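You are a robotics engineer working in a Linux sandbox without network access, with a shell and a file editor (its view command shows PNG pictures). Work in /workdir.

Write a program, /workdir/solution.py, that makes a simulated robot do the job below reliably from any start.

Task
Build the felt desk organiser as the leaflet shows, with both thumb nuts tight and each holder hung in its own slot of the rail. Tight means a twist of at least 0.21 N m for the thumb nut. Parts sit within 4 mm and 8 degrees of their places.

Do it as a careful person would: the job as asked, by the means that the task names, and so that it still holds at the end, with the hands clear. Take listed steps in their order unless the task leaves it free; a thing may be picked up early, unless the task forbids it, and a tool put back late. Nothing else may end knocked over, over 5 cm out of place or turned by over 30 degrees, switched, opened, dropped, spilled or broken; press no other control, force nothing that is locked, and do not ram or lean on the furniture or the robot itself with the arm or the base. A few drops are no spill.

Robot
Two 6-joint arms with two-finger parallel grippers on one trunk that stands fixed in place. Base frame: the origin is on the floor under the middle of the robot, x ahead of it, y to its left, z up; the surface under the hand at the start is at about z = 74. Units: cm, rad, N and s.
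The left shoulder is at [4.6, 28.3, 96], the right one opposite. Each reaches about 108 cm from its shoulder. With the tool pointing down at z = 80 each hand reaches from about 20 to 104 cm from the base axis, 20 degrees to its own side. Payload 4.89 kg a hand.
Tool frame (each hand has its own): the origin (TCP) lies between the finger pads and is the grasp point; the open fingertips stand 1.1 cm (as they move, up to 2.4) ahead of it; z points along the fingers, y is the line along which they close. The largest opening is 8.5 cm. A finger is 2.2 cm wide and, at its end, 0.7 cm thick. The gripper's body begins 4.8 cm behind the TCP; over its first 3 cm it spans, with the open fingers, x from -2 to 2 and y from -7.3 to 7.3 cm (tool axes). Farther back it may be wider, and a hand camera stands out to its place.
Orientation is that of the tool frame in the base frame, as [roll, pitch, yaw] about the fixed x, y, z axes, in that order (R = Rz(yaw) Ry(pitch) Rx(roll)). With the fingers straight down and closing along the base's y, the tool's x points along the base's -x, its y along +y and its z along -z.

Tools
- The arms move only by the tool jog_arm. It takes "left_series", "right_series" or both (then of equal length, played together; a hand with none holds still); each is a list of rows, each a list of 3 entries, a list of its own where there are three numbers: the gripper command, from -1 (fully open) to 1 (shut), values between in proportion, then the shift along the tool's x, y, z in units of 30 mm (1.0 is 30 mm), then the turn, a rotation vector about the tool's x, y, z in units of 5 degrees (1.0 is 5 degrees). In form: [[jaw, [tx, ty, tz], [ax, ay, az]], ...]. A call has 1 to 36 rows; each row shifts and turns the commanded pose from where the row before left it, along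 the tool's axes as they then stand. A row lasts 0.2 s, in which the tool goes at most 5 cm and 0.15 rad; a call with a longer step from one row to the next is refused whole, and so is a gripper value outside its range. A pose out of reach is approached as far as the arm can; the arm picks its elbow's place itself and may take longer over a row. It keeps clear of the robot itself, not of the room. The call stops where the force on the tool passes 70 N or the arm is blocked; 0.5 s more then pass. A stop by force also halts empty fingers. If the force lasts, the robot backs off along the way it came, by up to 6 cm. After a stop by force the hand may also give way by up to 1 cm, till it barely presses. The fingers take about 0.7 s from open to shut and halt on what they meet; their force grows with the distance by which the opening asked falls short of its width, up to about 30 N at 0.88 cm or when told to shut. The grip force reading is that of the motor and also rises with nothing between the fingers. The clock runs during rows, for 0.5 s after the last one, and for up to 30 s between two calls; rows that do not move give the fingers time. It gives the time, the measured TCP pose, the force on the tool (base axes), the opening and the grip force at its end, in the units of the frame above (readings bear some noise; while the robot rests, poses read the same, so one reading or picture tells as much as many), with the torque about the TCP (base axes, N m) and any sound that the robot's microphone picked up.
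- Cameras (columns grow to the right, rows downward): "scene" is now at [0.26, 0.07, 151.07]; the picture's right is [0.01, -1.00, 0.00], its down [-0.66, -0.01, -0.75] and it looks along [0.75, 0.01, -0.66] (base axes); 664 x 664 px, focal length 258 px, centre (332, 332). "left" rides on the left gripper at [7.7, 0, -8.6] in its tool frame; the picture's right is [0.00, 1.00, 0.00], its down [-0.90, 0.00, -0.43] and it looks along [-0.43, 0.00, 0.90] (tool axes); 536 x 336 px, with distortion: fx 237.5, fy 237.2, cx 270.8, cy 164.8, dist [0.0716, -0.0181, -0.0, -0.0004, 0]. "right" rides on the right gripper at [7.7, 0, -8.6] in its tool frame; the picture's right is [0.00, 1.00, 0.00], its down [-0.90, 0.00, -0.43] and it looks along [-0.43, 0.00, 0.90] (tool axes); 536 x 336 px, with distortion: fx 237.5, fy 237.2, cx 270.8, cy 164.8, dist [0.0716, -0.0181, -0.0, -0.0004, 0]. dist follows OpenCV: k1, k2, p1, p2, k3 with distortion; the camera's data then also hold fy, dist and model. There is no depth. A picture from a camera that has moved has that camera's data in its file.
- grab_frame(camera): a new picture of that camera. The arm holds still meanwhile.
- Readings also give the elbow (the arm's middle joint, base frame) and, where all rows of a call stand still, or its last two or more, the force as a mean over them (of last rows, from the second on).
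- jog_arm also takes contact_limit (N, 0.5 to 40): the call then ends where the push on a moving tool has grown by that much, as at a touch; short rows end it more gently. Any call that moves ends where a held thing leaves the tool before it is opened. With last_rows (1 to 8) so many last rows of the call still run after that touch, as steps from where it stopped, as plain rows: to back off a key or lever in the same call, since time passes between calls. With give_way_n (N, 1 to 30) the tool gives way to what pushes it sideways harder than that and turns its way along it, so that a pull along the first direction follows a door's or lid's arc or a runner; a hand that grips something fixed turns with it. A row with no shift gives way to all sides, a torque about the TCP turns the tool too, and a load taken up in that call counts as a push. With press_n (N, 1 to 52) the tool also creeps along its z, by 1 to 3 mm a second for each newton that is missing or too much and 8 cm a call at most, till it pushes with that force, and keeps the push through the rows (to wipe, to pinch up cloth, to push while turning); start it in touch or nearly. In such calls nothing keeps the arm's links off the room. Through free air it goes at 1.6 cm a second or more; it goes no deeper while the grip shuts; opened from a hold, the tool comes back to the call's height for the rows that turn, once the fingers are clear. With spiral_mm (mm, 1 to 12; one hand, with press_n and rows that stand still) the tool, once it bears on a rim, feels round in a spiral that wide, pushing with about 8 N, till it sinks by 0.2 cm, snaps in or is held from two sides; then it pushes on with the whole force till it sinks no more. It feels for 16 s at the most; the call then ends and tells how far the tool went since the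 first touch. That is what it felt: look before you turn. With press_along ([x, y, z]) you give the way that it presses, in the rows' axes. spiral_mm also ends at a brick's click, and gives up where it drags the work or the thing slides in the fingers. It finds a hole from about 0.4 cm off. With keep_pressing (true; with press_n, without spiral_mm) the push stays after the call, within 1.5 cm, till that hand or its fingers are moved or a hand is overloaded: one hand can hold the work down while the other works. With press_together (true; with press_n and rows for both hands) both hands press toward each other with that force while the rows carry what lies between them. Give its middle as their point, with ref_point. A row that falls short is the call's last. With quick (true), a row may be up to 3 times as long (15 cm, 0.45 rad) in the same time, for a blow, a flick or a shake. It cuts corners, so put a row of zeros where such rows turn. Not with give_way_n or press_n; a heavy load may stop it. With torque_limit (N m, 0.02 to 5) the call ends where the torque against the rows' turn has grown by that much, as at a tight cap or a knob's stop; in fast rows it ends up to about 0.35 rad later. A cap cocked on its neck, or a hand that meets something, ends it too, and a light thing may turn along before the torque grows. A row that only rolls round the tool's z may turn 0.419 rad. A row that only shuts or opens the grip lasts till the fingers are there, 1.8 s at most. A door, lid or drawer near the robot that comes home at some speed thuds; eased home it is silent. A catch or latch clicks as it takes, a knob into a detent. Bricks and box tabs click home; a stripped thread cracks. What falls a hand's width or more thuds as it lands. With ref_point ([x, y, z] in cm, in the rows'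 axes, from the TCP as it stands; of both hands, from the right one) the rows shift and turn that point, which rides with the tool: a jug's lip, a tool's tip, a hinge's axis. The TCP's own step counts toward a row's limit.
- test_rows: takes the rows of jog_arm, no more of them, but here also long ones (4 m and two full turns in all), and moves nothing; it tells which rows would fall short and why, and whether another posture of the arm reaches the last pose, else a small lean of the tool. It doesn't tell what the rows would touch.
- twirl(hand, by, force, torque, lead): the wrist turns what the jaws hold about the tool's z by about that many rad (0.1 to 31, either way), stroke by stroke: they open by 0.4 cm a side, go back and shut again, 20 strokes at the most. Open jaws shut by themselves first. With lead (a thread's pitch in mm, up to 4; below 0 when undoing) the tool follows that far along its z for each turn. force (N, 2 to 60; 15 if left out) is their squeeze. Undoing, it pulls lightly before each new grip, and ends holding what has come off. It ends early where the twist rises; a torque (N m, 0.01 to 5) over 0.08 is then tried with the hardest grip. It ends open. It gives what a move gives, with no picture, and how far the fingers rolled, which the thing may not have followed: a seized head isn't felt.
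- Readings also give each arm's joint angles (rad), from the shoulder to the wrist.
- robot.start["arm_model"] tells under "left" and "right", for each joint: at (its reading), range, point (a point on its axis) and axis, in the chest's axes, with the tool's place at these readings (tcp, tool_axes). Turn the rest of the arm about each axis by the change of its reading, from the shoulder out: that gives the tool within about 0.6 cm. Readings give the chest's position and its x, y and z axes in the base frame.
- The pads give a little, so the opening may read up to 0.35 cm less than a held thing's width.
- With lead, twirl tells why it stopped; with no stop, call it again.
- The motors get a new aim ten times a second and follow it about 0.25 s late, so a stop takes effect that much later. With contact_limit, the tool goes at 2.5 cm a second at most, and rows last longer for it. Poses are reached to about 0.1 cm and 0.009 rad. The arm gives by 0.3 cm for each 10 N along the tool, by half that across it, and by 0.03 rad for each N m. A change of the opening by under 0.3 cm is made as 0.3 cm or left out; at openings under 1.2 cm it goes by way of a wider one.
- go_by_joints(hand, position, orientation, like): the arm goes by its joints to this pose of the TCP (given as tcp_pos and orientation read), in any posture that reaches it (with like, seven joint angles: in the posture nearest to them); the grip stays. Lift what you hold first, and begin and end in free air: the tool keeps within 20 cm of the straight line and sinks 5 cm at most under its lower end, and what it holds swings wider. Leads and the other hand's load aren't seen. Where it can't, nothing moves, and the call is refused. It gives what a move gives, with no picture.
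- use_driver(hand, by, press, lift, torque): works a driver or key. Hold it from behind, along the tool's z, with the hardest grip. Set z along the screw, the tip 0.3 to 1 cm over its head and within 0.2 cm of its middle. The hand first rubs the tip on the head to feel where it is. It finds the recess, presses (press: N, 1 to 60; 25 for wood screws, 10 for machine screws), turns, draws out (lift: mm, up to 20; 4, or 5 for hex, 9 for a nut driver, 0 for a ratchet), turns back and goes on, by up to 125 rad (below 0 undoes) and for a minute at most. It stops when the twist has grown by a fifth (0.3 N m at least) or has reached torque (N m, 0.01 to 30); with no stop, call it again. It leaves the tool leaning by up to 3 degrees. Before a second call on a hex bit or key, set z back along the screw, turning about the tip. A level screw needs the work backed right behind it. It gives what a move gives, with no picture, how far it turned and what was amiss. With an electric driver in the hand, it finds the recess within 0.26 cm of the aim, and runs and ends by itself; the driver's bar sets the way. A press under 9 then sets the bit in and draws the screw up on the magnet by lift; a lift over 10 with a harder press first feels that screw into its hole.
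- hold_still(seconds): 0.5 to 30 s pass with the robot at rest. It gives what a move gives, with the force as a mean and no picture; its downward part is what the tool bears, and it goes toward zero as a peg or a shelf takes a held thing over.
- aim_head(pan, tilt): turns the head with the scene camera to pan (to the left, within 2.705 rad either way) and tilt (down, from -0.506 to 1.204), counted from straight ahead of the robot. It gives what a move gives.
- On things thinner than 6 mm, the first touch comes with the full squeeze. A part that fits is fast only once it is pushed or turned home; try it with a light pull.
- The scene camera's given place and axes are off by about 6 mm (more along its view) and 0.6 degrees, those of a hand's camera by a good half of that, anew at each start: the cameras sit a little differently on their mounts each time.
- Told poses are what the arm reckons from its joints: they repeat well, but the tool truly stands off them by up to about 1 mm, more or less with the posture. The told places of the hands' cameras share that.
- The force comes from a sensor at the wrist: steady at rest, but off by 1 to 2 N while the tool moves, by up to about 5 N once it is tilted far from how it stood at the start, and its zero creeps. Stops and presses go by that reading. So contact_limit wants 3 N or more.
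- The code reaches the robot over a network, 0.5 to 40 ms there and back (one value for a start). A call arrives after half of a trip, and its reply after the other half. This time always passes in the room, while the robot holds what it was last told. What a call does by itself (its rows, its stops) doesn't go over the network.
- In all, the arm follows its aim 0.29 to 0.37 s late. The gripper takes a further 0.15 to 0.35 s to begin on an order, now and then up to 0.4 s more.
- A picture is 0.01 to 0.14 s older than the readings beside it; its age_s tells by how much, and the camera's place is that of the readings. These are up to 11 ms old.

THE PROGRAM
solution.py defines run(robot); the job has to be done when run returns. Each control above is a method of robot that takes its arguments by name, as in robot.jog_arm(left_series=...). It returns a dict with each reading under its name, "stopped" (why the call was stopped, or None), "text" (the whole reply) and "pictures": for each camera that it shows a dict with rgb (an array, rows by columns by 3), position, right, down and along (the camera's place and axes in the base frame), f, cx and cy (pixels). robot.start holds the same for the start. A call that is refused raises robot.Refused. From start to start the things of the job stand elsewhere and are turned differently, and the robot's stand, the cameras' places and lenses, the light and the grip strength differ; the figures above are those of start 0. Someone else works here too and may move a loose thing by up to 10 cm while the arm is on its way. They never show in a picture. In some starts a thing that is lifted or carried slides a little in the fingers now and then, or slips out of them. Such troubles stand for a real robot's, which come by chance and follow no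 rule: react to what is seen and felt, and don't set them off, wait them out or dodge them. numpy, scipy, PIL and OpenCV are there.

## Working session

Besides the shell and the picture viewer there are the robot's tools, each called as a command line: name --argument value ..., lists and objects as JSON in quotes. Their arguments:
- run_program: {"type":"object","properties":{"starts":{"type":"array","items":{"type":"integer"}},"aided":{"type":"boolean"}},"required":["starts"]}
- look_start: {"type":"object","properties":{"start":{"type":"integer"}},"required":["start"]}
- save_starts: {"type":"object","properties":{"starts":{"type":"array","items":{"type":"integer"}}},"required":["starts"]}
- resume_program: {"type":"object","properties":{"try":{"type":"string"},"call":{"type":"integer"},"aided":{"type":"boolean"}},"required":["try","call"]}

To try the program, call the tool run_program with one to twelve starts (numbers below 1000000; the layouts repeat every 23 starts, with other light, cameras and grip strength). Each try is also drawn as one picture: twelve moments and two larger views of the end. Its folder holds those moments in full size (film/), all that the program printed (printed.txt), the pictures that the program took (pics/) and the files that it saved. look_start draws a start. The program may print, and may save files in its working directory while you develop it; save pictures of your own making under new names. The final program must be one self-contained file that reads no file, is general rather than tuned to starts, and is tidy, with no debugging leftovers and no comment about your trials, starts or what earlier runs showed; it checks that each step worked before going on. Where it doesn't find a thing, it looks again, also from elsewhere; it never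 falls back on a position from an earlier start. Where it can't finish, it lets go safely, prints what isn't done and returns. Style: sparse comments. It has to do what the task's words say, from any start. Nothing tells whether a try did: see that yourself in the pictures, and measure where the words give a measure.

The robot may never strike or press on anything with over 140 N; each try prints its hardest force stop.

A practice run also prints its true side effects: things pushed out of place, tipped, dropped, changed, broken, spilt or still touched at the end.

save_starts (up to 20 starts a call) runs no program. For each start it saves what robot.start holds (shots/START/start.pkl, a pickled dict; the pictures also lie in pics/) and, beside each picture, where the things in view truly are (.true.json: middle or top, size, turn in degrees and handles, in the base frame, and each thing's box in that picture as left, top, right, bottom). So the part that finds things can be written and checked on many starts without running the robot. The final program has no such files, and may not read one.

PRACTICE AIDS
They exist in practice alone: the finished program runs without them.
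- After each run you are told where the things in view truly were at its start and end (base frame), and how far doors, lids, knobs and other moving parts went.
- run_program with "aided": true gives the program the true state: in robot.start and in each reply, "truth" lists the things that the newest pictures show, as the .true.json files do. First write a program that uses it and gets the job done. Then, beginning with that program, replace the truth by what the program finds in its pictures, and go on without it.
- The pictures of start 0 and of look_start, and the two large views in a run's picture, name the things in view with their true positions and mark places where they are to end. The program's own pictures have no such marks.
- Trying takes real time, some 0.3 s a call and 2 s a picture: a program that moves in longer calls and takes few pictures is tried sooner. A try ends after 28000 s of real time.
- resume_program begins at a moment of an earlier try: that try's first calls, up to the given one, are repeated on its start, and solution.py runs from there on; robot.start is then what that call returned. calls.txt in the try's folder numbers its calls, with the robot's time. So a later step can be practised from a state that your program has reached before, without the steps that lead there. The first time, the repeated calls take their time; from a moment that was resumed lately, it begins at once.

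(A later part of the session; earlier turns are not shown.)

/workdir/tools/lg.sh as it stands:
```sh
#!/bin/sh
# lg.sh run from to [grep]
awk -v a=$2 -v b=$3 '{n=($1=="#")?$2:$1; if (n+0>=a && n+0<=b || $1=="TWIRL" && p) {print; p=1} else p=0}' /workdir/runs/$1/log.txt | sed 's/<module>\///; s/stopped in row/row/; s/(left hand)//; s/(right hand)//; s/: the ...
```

```bash
cd /workdir; cat dev/src/g_building.py
```

```text
# Building. For each part in the leaflet's order: its place on the base, and the height at which it goes in.

SEATS = {"first post": (pose((-ROD, 0, PLATE)), ROD_TOP),
         "second post": (pose((ROD, 0, PLATE), about(Z, 180)), ROD_TOP),
         "wide panel": (pose((0, 0, RIB)), POST_TOP),
         "rail": (pose((0, 0, 8.7)), POST_TOP),
         "narrow panel": (pose((0, 0, 11.1)), POST_TOP),
         "top bar": (pose((0, 0, POST_TOP)), ROD_TOP),
         "first nut": (pose((-ROD, 0, 17.2)), ROD_TOP),
         "second nut": (pose((ROD, 0, 17.2)), ROD_TOP)}
RAIL_TOP = 11.1
FEET = {name: RAIL_TOP + 0.28 - SHAPES[name].corners[:, 2].max() for name in SLOTS}
SEATS.update({name: (pose((x, -1.3, FEET[name])), FEET[name] + 1.6) for name, x in SLOTS.items()})
FRAME = Solids.join([SHAPES["base"].solids] + [SHAPES[name].solids.at(SEATS[name][0]) for name in list(SEATS)[:6]])
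HANGING = nudged(pose(), np.array([0, -0.03, -0.15, 0.065, 0, 0]), np.array([0, -0.7, RAIL_TOP - 0.8]))
GROOVED = ("wide panel", "rail", "narrow panel")
TIGHT = 0.32


def coaxial(tools):
    return tools[:, 2, 2] < -0.98


def near(edges, spot, radius):
    return edges[norm(edges[:, :3] - spot, axis=1) < radius]


class Builder(Handler):
    def __init__(self, robot):
        super().__init__(robot)
        self.site, self.tight = None, set()

    def small_parts(self):
        return [part for part in self.parts.values() if part.shape.radius < 7 and not part.lost]

    def seat(self, part):
        return self.base.T @ SEATS[part.name][0]

    def rise(self, part):
        seat, entry = SEATS[part.name]
        return entry - seat[2, 3]

    def offset(self, part, points=None):
        """How far points of the part, or else its middle, are from their seat in the base's axes; and its turn."""
        turned, seat = part.T @ part.shape.twins, self.seat(part)
        angles = apart(turned, seat)[1]
        points = part.shape.middle[None] if points is None else np.array(points, float)
        shifts = (carry(turned[angles.argmin()], points) - carry(seat, points)) @ self.base.T[:3, :3]
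        return shifts.squeeze(), angles.min()

    def is_seated(self, part):
        """A holder's weight presses the rail a little into the felt, so it may hang that much lower."""
        shifts, angle = self.offset(part, part.shape.middle + np.outer((-10, 10), X) * (part.shape.radius > 12))
        shifts[:, 2] += np.clip(-shifts[:, 2], 0, 0.3) * (part.name in SLOTS)
        tilt = 12 if part.shape is NUT else 7.5
        return max(norm(shifts, axis=1).max() / 0.38, angle / tilt) < 1 + 0.1 * np.clip(self.misses - 2, 0, 5)

    def is_engaged(self, part):
        """Whether the part is already on its rod, in its grooves or in its slot."""
        if part.name in SLOTS:
            points = [(x, 0.6, RAIL_TOP - FEET[part.name]) for x in (-1, 1)]
        else:
            points = [(-14, 0, 0), (14, 0, 0)] if part.shape.radius > 12 else [(0, 0, 0), (0, 0, 2)]
        shifts, angle = self.offset(part, points)
        return (norm(shifts[:, :2], axis=1).max() < 0.5 and shifts[:, 2].min() > -1.3
                and shifts[:, 2].max() < self.rise(part) - 0.2 and (angle < 15 or part.shape is POST))

    def hover(self, part):
        """Where the part waits before it goes in, from its seat."""
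        return (0, -1.3, self.rise(part) + 0.6) if part.name in SLOTS else (0, 0, self.rise(part) + 1.3)

    def plan(self, part, site=None, keep_out=None):
        base, seat = self.base.T if site is None else site, SEATS[part.name][0]
        twins, first = part.shape.twins[::2 if part.shape is NUT else 1], self.hover(part)
        if self.is_engaged(part):
            twins, first = twins[[apart(base @ seat @ twins, part.T)[1].argmin()]], self.offset(part)[0]
        shifts = np.vstack([first, np.outer(np.linspace(first[2], 0, 2 + int(first[2] / 3)), Z)])
        ways = [base @ pose(shifts) @ seat @ twin for twin in twins]
        if part.shape is NUT:
            return Plan(self, part, ways, coaxial, keep_out, self.is_engaged(part))
        return Plan(self, part, ways, None, keep_out)

    def choose_site(self, stuck=()):
        """Where the base is best slid to, so that the hands reach all over it."""
        base, small = self.base, [part for part in self.small_parts() if part not in stuck]
        x, y, yaw = np.mgrid[-28:5, -12:13:2, -24:25:4].reshape(3, -1)
        sites = nudged(base.T, np.c_[x, y, np.zeros((len(x), 3)), np.radians(yaw)], base.centre())
        cost = 0.1 * np.hypot(x, y) + 0.04 * abs(yaw) + 2 * (abs(x) + abs(y) + abs(yaw) > 0)
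        fixed, plate = self.others(base, *small), base.shape.solids[:1]
        for t in np.linspace(0, 1, 9)[1:]:
            cost[plate.at(between(base.T, sites, t)).gap(fixed) < min(plate.at(base.T).gap(fixed) - 0.05, 1.2)] = NEVER
        fetcher = min(self.arms, key=lambda arm: norm(arm.shoulder - self.parts["wide panel"].centre()))
        probes = [(self.arms, pose([(x, 0, 21)], DOWN), 2, 900) for x in (-ROD, ROD)]
        probes += [(self.arms, pose([(x, -3.5, 18)], about(X, 15) @ DOWN), 2, 100) for x in SLOTS.values()]
        probes += [([fetcher], pose([(-3, 0, 25), (3, 0, 25)], DOWN), 6, 25)]
        for arms, tools, weight, fine in probes:
            stretch = np.min([arm.posture(sites @ tool)[0] for arm in arms for tool in tools], 0)
            cost += weight * ramp(stretch, REACH - 4, REACH - 1) + fine * ramp(stretch, REACH - 1.2, REACH + 9)
        border = self.room(carry(sites, base.shape.corners)).min(1)
        cost += 30 * ramp(border, 3, 0) + 5 * ramp(border, 12, 3) ** 2
        sites, cost = sites[np.argsort(cost)[:900]], np.sort(cost)[:900]
        swept = plate.at(between(base.T, sites[:, None], np.linspace(0, 1, 7)))
        cost += 6 * ramp(FRAME.at(sites).gap(fixed, 6.0), 6, 0) ** 2
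        in_way = np.array([(swept.gap(p.solids()).min(1) < 1.0) & (apart(sites, base.T)[0] > 0.1) for p in small])
        cost += 3.5 * in_way.sum(0) + sum(ramp(FRAME.at(sites).gap(p.solids(), 4.0), 4, 1) * ~flags
                                          for p, flags in zip(small, in_way))
        return sites[cost.argmin()]

    def prepare(self):
        """Clears the way for the base and slides it within reach; tells whether it is there."""
        if self.site is None:
            self.site = self.choose_site()
        base, site, stuck = self.base, self.site, []
        swept = base.shape.solids[:1].at(straight(base.T, site, 3)).flat()
        far = apart(base.T, site)[0] > 0.9 or apart(base.T, site)[1] > 4
        later, keep_out = solids_of(self.fixtures) + FRAME.at(site), swept + FRAME.at(site)
        for part in sorted(self.small_parts(), key=lambda p: not self.holder(p)):
            now, then = (fetching(self.arms, part, around).min() for around in (self.others(part), later))
            in_way = far and part.solids().gap(swept) < 0.9
            if self.holder(part) or in_way or then > now + 6:
                plan = self.plan(part, site, keep_out)
                if plan.cost == NEVER:
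                    plan = Plan(self, part, [], keep_out=keep_out)
                if plan.cost < NEVER or self.holder(part):
                    self.advance(plan)
                    return False
                stuck += [part] * int(in_way)
        if stuck:
            self.site = self.choose_site(stuck)
            raise Trouble(f"the {stuck[0].name} cannot be taken out of the way of the base")
        if far:
            self.drag(site)
        return not far

    def drag(self, site):
        """Slides the base over the table by its two rods."""
        base, holds = self.base, {}
        path = straight(base.T, site, 0.5)
        heading, pitch, roll, height = np.array(list(product(range(-60, 61, 15), (25, 35, 45, 55), (0, 180),
                                                             (6, 8, 10, 12, 14)))).T
        R = about(Z, heading) @ about(Y, -pitch) @ DOWN @ about(Z, roll)
        for arm in self.arms:
            rod = ROD * arm.side * np.sign(base.T[1, 0]) * X
            tools = pose(place(path, rod)[:, None] + height[:, None] * Z - R[:, :, 2], R)
            ends = tools[[0, -1]] @ pose(-BACK * Z)
            checked = np.concatenate([tools[::4], tools[-1:], ends])
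            gap = (arm.links(checked) + hand_solids(4.0).at(checked)).gap(self.others(base) + TOP).min(0)
            gap = np.minimum(gap, hand_solids(4.0).at(tools[0]).gap(base.solids()))
            cost = strain(arm, checked).max(0) + 0.15 * height + 4 * ramp(gap, 1.5, 0.3) + 0.01 * abs(heading)
            cost[(gap < 0.3) | (heading * arm.side > 15)] = NEVER
            if cost.min() == NEVER:
                raise NoWay("no way to take the base by its rods")
            holds[arm] = rod, height[cost.argmin()], R[cost.argmin()]

        def tool(arm, T):
            rod, height, R = holds[arm]
            return pose(place(T, rod) + height * Z - R[:, 2], R)

        for arm in self.arms:
            self.jaws(arm, 4.0)
            self.travel(arm, tool(arm, base.T) @ pose(-BACK * Z))
        self.check_base()
        for arm in self.arms:
            if self.glide(arm, tool(arm, base.T), 0.6, contact_limit=6):
                raise Trouble("a hand met something on its way to a rod")
        for arm in self.arms:
            self.jaws(arm, 0)
        stopped = "a rod was missed"
        if all(0.3 < arm.width < 0.9 for arm in self.arms):
            path = straight(base.T, site, 0.5)
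            stopped = self.jog({arm: tool(arm, path) for arm in self.arms}, contact_limit=25)
            base.move(path[sum(apart(tool(arm, path), arm.T)[0] for arm in self.arms).argmin()])
        for arm in self.arms:
            self.jaws(arm, 4.0)
            self.back_off(arm)
        self.check_base()
        if stopped:
            raise Trouble(f"sliding the base: {stopped}")

    def check_base(self):
        self.base.shots = [self.shoot(arm) for arm in self.arms]
        if not self.refit(self.base, self.base.shots, doubt=SETTLED):
            raise Lost(self.base, "is not where it was")

    def watch(self, arm, part, count, keep_out=NOTHING):
        """Shots of where the part meets the frame, by the free hand from around it and by the part's own hand."""
        observer, edges, spot = self.other(arm), part.edges(), part.centre()
        if part.shape.radius > 12:
            ends = carry(part.T, part.shape.middle + np.outer((-14, 14), X))
            if self.is_engaged(part):
                edge_sets = [edges, self.base.edges()] + [near(edges, end, 8) for end in ends]
                return self.look_around(observer, edge_sets, count, (24, 32), keep_out, 5.0) + [self.shoot(arm)]
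            spot = min(ends, key=lambda end: norm(end - observer.shoulder))
        entry = self.base.T[2, 3] + (RAIL_TOP if part.name in SLOTS else SEATS[part.name][1])
        spot[2] = np.clip(entry, edges[:, 2].min(), edges[:, 2].max())
        edge_sets = [near(edges, spot, 6), near(self.base.edges(), spot, 8)]
        return self.look_around(observer, edge_sets, count, (19, 26, 34), keep_out) + [self.shoot(arm)]

    def glance(self):
        return [self.shoot(arm) for arm in self.arms if not arm.is_home()]

    def lower(self, arm, goal, pace, limit):
        """Lowers the held part, yielding to chamfers that push it aside; tells whether it got there."""
        blocks = 0
        for _ in range(6):
            height = arm.T[2, 3]
            if not self.glide(arm, goal, pace, contact_limit=limit + blocks):
                return True
            push = (self.feel(arm) - arm.free_load)[:3]
            blocks += int(norm(push[:2]) < max(0.5 * push[2], 1.2) and arm.T[2, 3] > height - 0.15)
            if blocks > 1:
                break
            aside = 0.07 * ramp(norm(push[:2]), 0.8, 3) * unit(push * (1, 1, 0))
            goal = pose(aside) @ goal
            self.glide(arm, pose(aside + 0.04 * Z) @ arm.T)
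        return False

    def is_caught(self, arm):
        """Whether the held part withstands a light pull."""
        start = arm.T
        caught = self.glide(arm, pose(0.6 * Z) @ start, 0.12, contact_limit=4)
        self.glide(arm, start, 0.3, contact_limit=4)
        return bool(caught)

    def enter(self, arm, part, tool):
        """Gets the held part started on its rod or in its slot; into the grooves it goes one end first."""
        rise = self.rise(part)
        scatter = RNG.normal(size=3) * (0.05, 0.05, 0) * min(self.misses, 2)
        start = pose(scatter + (0, -0.06 * (part.name in SLOTS), rise + 0.4))
        if part.name in GROOVED:
            start = nudged(start, np.array([-0.35, 0, 0, 0, 0.04, 0]), np.array([14.4, 0, POST_TOP + 0.4]))
        arm.free_load = self.feel(arm)
        self.settle(arm, tool(start), 0.07, place(inv(tool(pose())) @ self.seat(part), (0, 0, 0)))
        if part.shape is NUT:
            for limit in (4, 7):
                self.glide(arm, tool(pose(-1.3 * Z) @ start), 0.12, contact_limit=limit)
                if self.is_caught(arm):
                    return True
            return self.misses > 1 and self.is_engaged(part)
        if not self.lower(arm, tool(pose(-1.1 * Z) @ start), 0.12, 3.5 if part.name in SLOTS else 4):
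            return False
        if part.name in GROOVED:
            self.glide(arm, tool(pose((0.45, 0, -1.1)) @ start), 0.12, contact_limit=5)
            if not self.lower(arm, tool(pose((0.1, 0, rise - 0.7))), 0.06, 5):
                return False
        return part.shape.radius < 12 or abs((self.feel(arm) - arm.free_load)[3:] @ self.base.T[:3, 1]) < 0.24

    def joggle(self, arm):
        """Eases the held part off the step that a rod has below its thread."""
        self.glide(arm, pose(0.08 * Z) @ arm.T)
        for _ in range(4):
            push = (self.feel(arm) - arm.free_load) * (1, 1, 0, 0, 0, 1)
            if norm(push[:3]) < 1.5 and abs(push[5]) < 0.12:
                break
            self.glide(arm, nudged(arm.T, push * (0.03, 0.03, 0, 0, 0, 0.025), arm.T[:3, 3]))
        t = np.linspace(0, 2 * np.pi, 37)
        shifts = np.c_[0.13 * np.sin(2 * t), 0.2 * np.sin(5 * t), -0.06 * t] @ self.base.T[:3, :3].T
        self.jog({arm: pose(shifts) @ arm.T}, contact_limit=15)

    def seat_down(self, arm, part, tool):
        """Lowers the entered part till just over its seat. The felt is soft and a push would wedge the rail."""
        x, y, z = self.offset(part)[0]
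        if z > 1.5:
            self.lower(arm, tool(pose((0 if part.name in GROOVED else x / 2, y / 2, 0.6))), 0.5, 9)
        height = tool(pose(0.1 * Z))[2, 3]
        for attempt in range(4):
            self.glide(arm, pose((height - arm.T[2, 3]) * Z) @ arm.T, 0.15, contact_limit=4 + min(self.misses, 4))
            if part.name in GROOVED or part.name in SLOTS or arm.T[2, 3] < height + 0.2 or attempt == 3:
                break
            self.joggle(arm)

    def untwist_rail(self, arm):
        """The holders' weight wedges the rail in its grooves. A light push back frees it to rise with the felt."""
        self.glide(arm, pose(0.5 * self.base.T[:3, 1]) @ arm.T, 0.1, contact_limit=4)

    def is_seen_in(self, arm, part):
        """Whether the part is seen on its rod, in its grooves or in its slot; in doubt it looks from more sides."""
        retreat, shots, hold = arm.solids(arm.T @ pose(-BACK * Z), False), [], arm.hold
        for count in (1 + (part.name in SLOTS), 2):
            if arm.part:
                arm.hold, part.T = hold, arm.T @ hold
            shots += self.watch(arm, part, count, retreat)
            if self.refit(part, shots, True) and self.is_engaged(part):
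                return True
        return False

    def insert(self, arm, part, seat):
        """Brings the held part to its seat, given in the base's frame, and lets go of it once it is seen there."""
        hover, observer = pose(self.hover(part)), self.other(arm)

        def tool(shift):
            return self.base.T @ shift @ seat @ inv(arm.hold)

        def give_up(why):
            self.misses += 1
            self.draw_out(arm, pose((tool(hover)[2, 3] - arm.T[2, 3]) * Z) @ arm.T)
            raise Trouble(f"the {part.name} {why}")

        if not self.is_engaged(part):
            if abs(self.offset(part)[0][:2]).max() > 2:
                self.lift(arm)
            for _ in range(3):
                self.travel(arm, tool(hover))
                if not self.refit(part, self.watch(arm, part, 2), True):
                    self.misses += 1
                    if self.misses % 3 == 0:
                        self.put_aside(arm)
                    raise Trouble(f"the {part.name} cannot be made out in the hand")
                if norm(carry(tool(hover) @ arm.hold - part.T, part.shape.corners), axis=1).max() < 0.8:
                    break
            if observer.solids().gap(arm.solids(straight(arm.T, tool(pose()), 3)).flat()) < 2:
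                self.withdraw(observer)
            self.glide(arm, tool(hover), 0.6)
            if not self.enter(arm, part, tool):
                give_up("did not go in")
        if part.shape is NUT:
            self.tighten(arm, part)
        else:
            self.seat_down(arm, part, tool)
        if not self.is_seen_in(arm, part) and arm.part:
            give_up("did not go down")
        if arm.part and abs(self.offset(part)[0][2] - 0.1) > 0.25:
            self.seat_down(arm, part, tool)
        if part.name in SLOTS:
            self.untwist_rail(arm)
        self.let_go(arm)
        if part.name in SLOTS:
            part.T = self.base.T @ HANGING @ seat
        if not self.refit(part, self.glance(), True, np.r_[0.2, 0.2, 0.3, [0.2 / part.shape.radius] * 3]):
            raise Lost(part, "is not to be seen in its place")
        if not self.is_seated(part):
            self.misses += 1
            raise Trouble(f"the {part.name} is not yet in its place")

    def tighten(self, arm, part):
        """Twirls the started nut till it stops twice. A hand that is not deep and square on it is first set so."""
        arm.release()
        height = np.clip(self.offset(part)[0][2], 0, self.rise(part)) + 0.3 + tip_ahead(arm.span)
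        shift = place(self.seat(part), height * Z) - arm.T[:3, 3]
        square = nudged(arm.T, np.r_[shift, np.cross(arm.T[:3, 2], -Z)], arm.T[:3, 3])
        if norm(shift[:2]) > 0.2 or shift[2] < -0.35 or apart(arm.T, square)[1] > 3:
            self.jaws(arm, arm.span + SPARE)
            self.glide(arm, square, 0.3, contact_limit=8)
        stops = ""
        for _ in range(7):
            reply = self.read(self.robot.twirl(hand=arm.name, by=31, force=25, torque=TIGHT, lead=1.0), True)
            stops += reply["stopped"] or ""
            if stops.count("torque") > 1:
                self.tight.add(part)
            if part in self.tight or "nothing" in stops:
                break
        arm.asked, part.T = arm.width, self.seat(part)

    def mount(self, part):
        """Does the next step for a part; tells whether it is in place."""
        if not self.holder(part) and self.is_seated(part) and (part.shape is not NUT or part in self.tight):
            self.base.mounted.append(part)
            hung = sum(other.name in SLOTS for other in self.base.mounted)
            for other in self.base.mounted:
                if other.name not in SLOTS:
                    other.T = pose(-0.05 * hung * (other.name in GROOVED[1:]) * Z) @ self.seat(other)
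            self.misses, self.left.shunned, self.right.shunned = 0, [], []
            return True
        plan = self.plan(part)
        arm = self.advance(plan)
        if arm:
            self.insert(arm, part, inv(self.base.T) @ plan.ways[plan.step[3]][-1])
        return False

    def assign(self, first, second):
        """Gives two like parts the seats that are the easier to get them to."""
        if first.lost or second.lost or second in self.base.mounted:
            return
        costs = []
        for _ in range(2):
            costs.append(sum(min(self.plan(part).cost, 50) for part in (first, second)))
            first.T, second.T, first.shots, second.shots = second.T, first.T, second.shots, first.shots
        if costs[1] < costs[0]:
            first.T, second.T, first.shots, second.shots = second.T, first.T, second.shots, first.shots

    def locate(self, part, shots=()):
        """The frame, and a part that was last seen in it, are first looked for in their places."""
        if part.mounted:
            part.lost = not self.follow(part, 2 * np.diag(PUSHED), self.close_ups(part.edges(), 3, (28, 36)))
        elif self.site is not None and part is not self.base and self.is_engaged(part):
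            part.lost, part.shots = False, []
            part.lost = self.confirm(part, True) < 0.45
        else:
            part.lost = True
        if part.lost:
            super().locate(part, shots)

    def persist(self, step, *needed):
        """Repeats a step until it tells that it is done, and picks up after whatever goes wrong."""
        troubles = 0
        for part in needed:
            part.searches = min(part.searches, 1)
        for _ in range(44):
            try:
                if self.sought():
                    self.locate(self.sought()[0])
                elif troubles > 9 or any(part.lost for part in (self.base, *needed)):
                    break
                elif step():
                    return True
            except (Trouble, self.robot.Refused) as trouble:
                print(trouble)
                troubles += 1
        return False

    def let_be(self):
        """Sets down whatever is held and draws both hands back."""
        for attempt, arm in product(range(3), self.arms):
            with suppress(Trouble, self.robot.Refused):
                if arm.part and self.is_engaged(arm.part):
                    self.let_go(arm)
                elif arm.part and attempt < 2:
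                    self.put_aside(arm)
                elif arm.part:
                    self.glide(arm, pose((TABLE - 0.5 - arm.part.lowest()) * Z) @ arm.T, 0.5, contact_limit=4)
                    self.let_go(arm)
                self.withdraw(arm)

    def mount_all(self):
        """Does the leaflet's open steps in their order; tells whether at least the frame stands."""
        for name in SEATS:
            part = self.parts[name]
            if part in self.base.mounted:
                continue
            if name.startswith("first"):
                self.assign(part, self.parts[name.replace("first", "second")])
            if not self.persist(partial(self.mount, part), part):
                if name not in SLOTS and part.shape is not NUT:
                    return False
                self.let_be()
        return True

    def review(self):
        """Looks the holders over once more; one that is not seen in its slot is an open step again."""
        hung = [part for part in self.base.mounted if part.name in SLOTS]
        shots = self.close_ups(np.vstack([part.edges() for part in hung]), 3, (24, 31)) if hung else []
        for part in hung if shots else []:
            self.base.mounted.remove(part)
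            part.lost = not (self.refit(part, shots, True) and self.is_engaged(part))
            self.base.mounted += [part] * (not part.lost)
        return True

    def build(self):
        self.survey()
        self.persist(self.prepare, self.parts["wide panel"])
        if self.mount_all():
            self.persist(self.review)
            self.mount_all()


def run(robot):
    builder = Builder(robot)
    try:
        builder.build()
    except (Trouble, robot.Refused) as trouble:
        print(trouble)
    builder.let_be()
    missing = [name for name in SEATS if builder.parts[name] not in builder.base.mounted]
    print("Not done: " + ", ".join(missing) if missing else "The organiser is built.")
```

```bash
cd /workdir; tools/lg.sh 035_start101 570 720 | grep -v TEST | sed 's/base moved[^e]*e[^e]*err/B err/' | cut -c1-260
```

```text
# 570 refit clip dish n1 seen [0.44] moved [-0.01,-0.03,0.0] 0.7deg err[-0.07,0.11,0.0] yaw-0.6/0.0 tilt0.0/0
  571 t1306 take/settle r p[87.0,-45.78,76.37] F[1.8,0.3,1.3] M[-0.05,0.26,0.01] w7.6
  572 t1308 take/jaws r p[87.0,-45.78,76.38] F[1.8,0.5,1.3] M[-0.09,0.25,0.0] w4.6
  573 t1309 lift/draw_out r p[86.98,-45.72,77.88] F[1.7,0.2,0.8] M[-0.04,0.24,-0.03] w4.6
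  575 t1314 insert/travel r p[77.18,-11.39,86.75] F[2.0,-0.7,0.6] M[0.11,0.25,-0.02] w4.6
# 583 refit clip dish n3 seen [0.6,0.56] moved [0.06,-0.01,0.13] 0.0deg err[-0.03,-0.02,0.1] yaw88.9/89.0 tilt0.4/0 B err[0.01,0.04,0.05] yaw88.8/89.0 tilt0.0/0 off [-0.03,-1.29,2.32] 0.5
  584 t1330 mount_all/insert r p[77.2,-11.4,86.63] F[1.6,-0.7,0.7] M[0.09,0.21,0.0] w4.6
  585 t1331 enter/feel r p[77.21,-11.39,86.65] F[1.7,-0.5,0.6] M[0.08,0.23,0.01] w4.6
  586 t1333 enter/settle r p[76.01,-11.36,86.41] F[2.4,-0.3,0.6] M[0.03,0.33,0.0] w4.6
  587 t1336 enter/lower r p[75.97,-11.35,85.28] F[1.9,-0.2,0.8] M[0.02,0.26,0.0] w4.6
  588 t1338 insert/seat_down r p[75.95,-11.36,84.55] F[1.5,-0.1,0.8] M[0.0,0.21,0.01] w4.6
# 595 refit clip dish n3 seen [0.64,0.0,0.0] moved [0.0,0.0,0.0] 0.0deg err[-0.08,-0.03,0.12] yaw88.6/89.0 tilt0.1/0 B err[-0.06,0.05,0.05] yaw88.7/89.0 tilt0.0/0 off [0.03,-0.11,0.14] 0.2
# 602 refit clip dish n6 seen [0.64,0.53] moved [0.05,-0.0,0.0] 0.1deg err[-0.04,0.04,0.11] yaw88.6/89.0 tilt0.1/0 B err[-0.07,0.07,0.05] yaw88.7/89.0 tilt0.0/0 off [-0.03,-0.16,0.13] 0.1
  603 t1347 insert/untwist_rail r p[75.82,-11.36,84.61] F[2.8,-0.4,1.5] M[0.03,0.25,0.03] w4.6 STOP row 6  limit
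  604 t1348 let_go/jaws r p[75.84,-11.37,84.51] F[1.7,-0.3,1.5] M[0.03,0.23,0.01] w5.48
  605 t1351 let_go/back_off r p[75.85,-11.38,89.55] F[1.8,-0.5,0.9] M[0.07,0.25,-0.01] w5.48
# 607 refit clip dish n2 seen [0.61,0.0,0.0] moved [-0.0,-0.05,-0.0] 0.0deg err[-0.11,0.02,0.09] yaw88.7/89.0 tilt3.7/4 B err[-0.07,0.02,0.05] yaw88.7/89.0 tilt0.0/0 off [0.0,0.01,-0.32] 3.7
# 607 PRINT the clip dish is not to be seen in its place
# 616 confirm clip dish 0.59 leaning True at [75.9,-11.4,83.4] merit 0.59 err[0.01,0.04,0.01] yaw88.3/89.0 tilt3.7/4
# 616 plan pen cup right set down cost 9.3 tool z[0.5,-0.04,-0.87] x[-0.86,0.07,-0.5] at [-1.2,-1.7,8.3]
  618 t1370 take/travel r p[94.75,-21.92,90.93] F[1.2,0.0,0.0] M[0.01,0.15,0.0] w8.48
  619 t1372 take/jaws r p[94.82,-21.89,90.91] F[1.4,-0.4,-0.1] M[0.05,0.17,0.03] w7.88
# 620 refit pen cup n1 seen [0.63] moved [-0.14,0.1,-0.0] 0.2deg err[-0.13,0.09,0.05] yaw-4.5/-5.0 tilt0.0/0
  621 t1374 mount_all/take r p[97.15,-22.18,86.63] F[1.7,-0.3,0.4] M[0.04,0.26,0.02] w7.88
  622 t1377 mount_all/take r p[99.57,-22.32,82.34] F[0.9,0.2,0.5] M[0.0,0.17,-0.02] w7.88
# 623 refit pen cup n1 seen [0.56] moved [0.02,0.03,0.0] 0.1deg err[-0.11,0.11,0.05] yaw-4.4/-5.0 tilt0.0/0
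  624 t1379 take/jaws r p[99.56,-22.33,82.32] F[1.4,0.2,0.1] M[0.01,0.19,-0.02] w4.92
  625 t1381 lift/draw_out r p[99.58,-22.31,83.81] F[1.9,0.0,-0.5] M[0.01,0.23,-0.02] w4.92
  627 t1384 set_down/travel r p[91.31,-21.72,84.28] F[2.7,-1.3,0.7] M[0.23,0.42,-0.12] w4.92
# 628 refit pen cup n1 seen [0.63] moved [-0.04,0.04,0.06] 0.4deg err[-0.12,0.23,0.07] yaw-59.9/-61.0 tilt0.5/0
  629 t1386 mount_all/set_down r p[91.23,-21.87,82.84] F[2.8,-1.7,-0.3] M[0.2,0.38,-0.11] w4.92
  630 t1388 mount_all/set_down r p[91.27,-21.91,82.39] F[3.4,-1.2,1.2] M[0.17,0.42,-0.15] w4.92 STOP row 10  limit
  631 t1390 let_go/jaws r p[91.27,-21.91,82.39] F[3.2,-1.4,0.4] M[0.19,0.44,-0.14] w5.72
  632 t1392 let_go/back_off r p[90.08,-19.81,86.69] F[2.7,-1.1,0.4] M[0.16,0.37,-0.14] w5.72
# 633 refit pen cup n1 seen [0.64] moved [0.01,-0.05,0.0] 0.0deg err[-0.08,0.11,0.05] yaw-60.0/-61.0 tilt0.0/0
# 633 plan pen cup right mount cost 2.5 tool z[0.22,0.13,-0.97] x[0.84,0.48,0.26] at [0.0,-2.7,6.0]
  635 t1397 take/travel r p[88.74,-24.77,89.69] F[1.4,0.9,0.9] M[-0.12,0.21,0.0] w5.72
  636 t1398 take/jaws r p[88.74,-24.78,89.7] F[1.5,0.8,0.8] M[-0.11,0.23,0.0] w7.64
# 637 refit pen cup n1 seen [0.75] moved [0.04,-0.04,-0.0] 0.1deg err[-0.04,0.06,0.05] yaw-60.1/-61.0 tilt0.0/0
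  638 t1400 mount_all/take r p[89.83,-23.99,84.79] F[2.2,0.9,1.4] M[-0.15,0.33,0.03] w7.64
  639 t1403 mount_all/take r p[91.04,-23.47,80.11] F[1.6,-0.1,1.2] M[-0.01,0.24,0.04] w7.64
# 640 refit pen cup n1 seen [0.44] moved [0.06,-0.0,0.0] 0.0deg err[0.02,0.06,0.05] yaw-60.1/-61.0 tilt0.0/0
  641 t1406 take/jaws r p[91.04,-23.47,80.12] F[1.8,0.1,1.5] M[-0.02,0.29,0.06] w4.6
  642 t1408 lift/draw_out r p[91.03,-23.45,81.55] F[0.8,0.2,0.0] M[-0.03,0.11,0.0] w4.6
  644 t1414 insert/travel r p[77.72,-18.25,86.11] F[1.4,-0.5,1.5] M[0.05,0.08,-0.03] w4.6
# 652 refit pen cup n3 seen [0.58,0.48] moved [0.03,0.0,0.06] 0.8deg err[-0.08,-0.01,0.15] yaw88.4/88.0 tilt0.8/0 B err[-0.01,-0.01,0.05] yaw88.7/89.0 tilt0.0/0 off [0.0,-1.31,2.23] 0.8
  653 t1437 mount_all/insert r p[77.73,-18.22,86.05] F[1.1,-1.0,1.1] M[0.1,0.07,-0.05] w4.6
  654 t1439 enter/feel r p[77.73,-18.22,86.04] F[1.3,-1.0,1.1] M[0.1,0.1,-0.04] w4.6
  655 t1440 enter/settle r p[76.49,-18.16,85.87] F[1.4,-1.1,1.7] M[0.13,0.09,-0.06] w4.6
  656 t1441 enter/settle r p[76.47,-18.26,85.88] F[1.2,-0.6,1.4] M[0.06,0.09,-0.04] w4.6
  657 t1442 enter/settle r p[76.46,-18.15,85.89] F[1.9,-0.3,1.2] M[0.02,0.18,-0.04] w4.6
  658 t1445 enter/lower r p[76.48,-18.22,84.65] F[0.8,-1.0,1.8] M[0.09,0.29,-0.05] w4.6
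  659 t1448 insert/seat_down r p[76.47,-18.22,83.99] F[1.0,-0.6,1.9] M[0.08,0.17,-0.03] w4.6
# 675 refit pen cup n2 seen [0.63,0.0,0.0] moved [0.0,0.0,0.0] 0.0deg err[-0.04,0.01,0.17] yaw88.9/89.0 tilt0.3/0 B err[-0.02,0.03,0.05] yaw88.8/89.0 tilt0.0/0 off [-0.05,-0.04,0.14] 0.3
# 685 refit pen cup n4 seen [0.63,0.0,0.0] moved [0.0,0.0,0.0] 0.0deg err[-0.14,0.01,0.17] yaw88.9/89.0 tilt0.3/0 B err[-0.02,0.02,0.05] yaw88.8/89.0 tilt0.0/0 off [-0.04,-0.03,0.14] 0.3
  686 t1477 give_up/draw_out r p[76.54,-18.22,86.04] F[1.6,-0.8,1.2] M[0.09,0.15,-0.06] w4.6
# 686 PRINT the pen cup did not go down
# 686 plan pen cup right mount cost 1.5 tool z[-0.28,0.01,-0.96] x[-0.96,0.02,0.28] at [-0.0,-2.7,6.0]
  688 t1478 insert/travel r p[77.71,-18.18,86.0] F[2.0,-0.7,1.4] M[0.05,0.17,-0.04] w4.6
# 695 refit pen cup n3 seen [0.52,0.52] moved [0.05,-0.03,-0.08] 0.4deg err[-0.06,0.03,0.11] yaw88.9/89.0 tilt0.3/1 B err[0.03,0.04,0.05] yaw88.8/89.0 tilt0.0/0 off [-0.01,-1.27,2.08] 0.3
  696 t1486 mount_all/insert r p[77.79,-18.2,86.1] F[1.5,-0.5,1.3] M[0.02,0.13,-0.05] w4.6
  697 t1488 enter/feel r p[77.79,-18.2,86.11] F[1.5,-0.6,1.4] M[0.04,0.11,-0.05] w4.6
  698 t1489 enter/settle r p[76.52,-18.11,85.99] F[1.9,-1.1,1.7] M[0.13,0.16,-0.06] w4.6
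  699 t1490 enter/settle r p[76.52,-18.14,85.87] F[2.1,-1.2,1.4] M[0.13,0.21,-0.06] w4.6
  700 t1494 enter/lower r p[76.52,-18.11,84.87] F[1.5,-0.5,1.6] M[0.04,0.11,-0.02] w4.6
  701 t1496 insert/seat_down r p[76.47,-18.1,84.03] F[1.9,0.0,1.1] M[-0.03,0.19,-0.01] w4.6
# 709 refit pen cup n3 seen [0.56,0.5] moved [0.09,-0.01,-0.04] 0.5deg err[0.09,-0.02,-0.02] yaw89.0/89.0 tilt0.7/1 B err[-0.02,0.09,0.05] yaw88.6/89.0 tilt0.0/0 off [-0.03,-0.21,0.06] 0.8
  710 t1508 insert/untwist_rail r p[76.37,-18.11,84.06] F[3.2,-1.0,0.8] M[0.11,0.23,-0.06] w4.6 STOP row 6  limit
  711 t1510 let_go/jaws r p[76.37,-18.11,84.06] F[2.3,-0.6,1.3] M[0.05,0.25,-0.02] w5.48
  712 t1512 let_go/back_off r p[77.74,-18.15,88.82] F[1.3,-0.4,1.4] M[0.01,0.1,-0.04] w5.48
# 714 refit pen cup n2 seen [0.55,0.5] moved [-0.04,-0.04,0.06] 0.9deg err[-0.1,-0.01,0.1] yaw88.4/89.0 tilt4.5/4 B err[-0.03,0.09,0.05] yaw88.8/89.0 tilt0.0/0 off [-0.03,0.21,-0.26] 4.6
```

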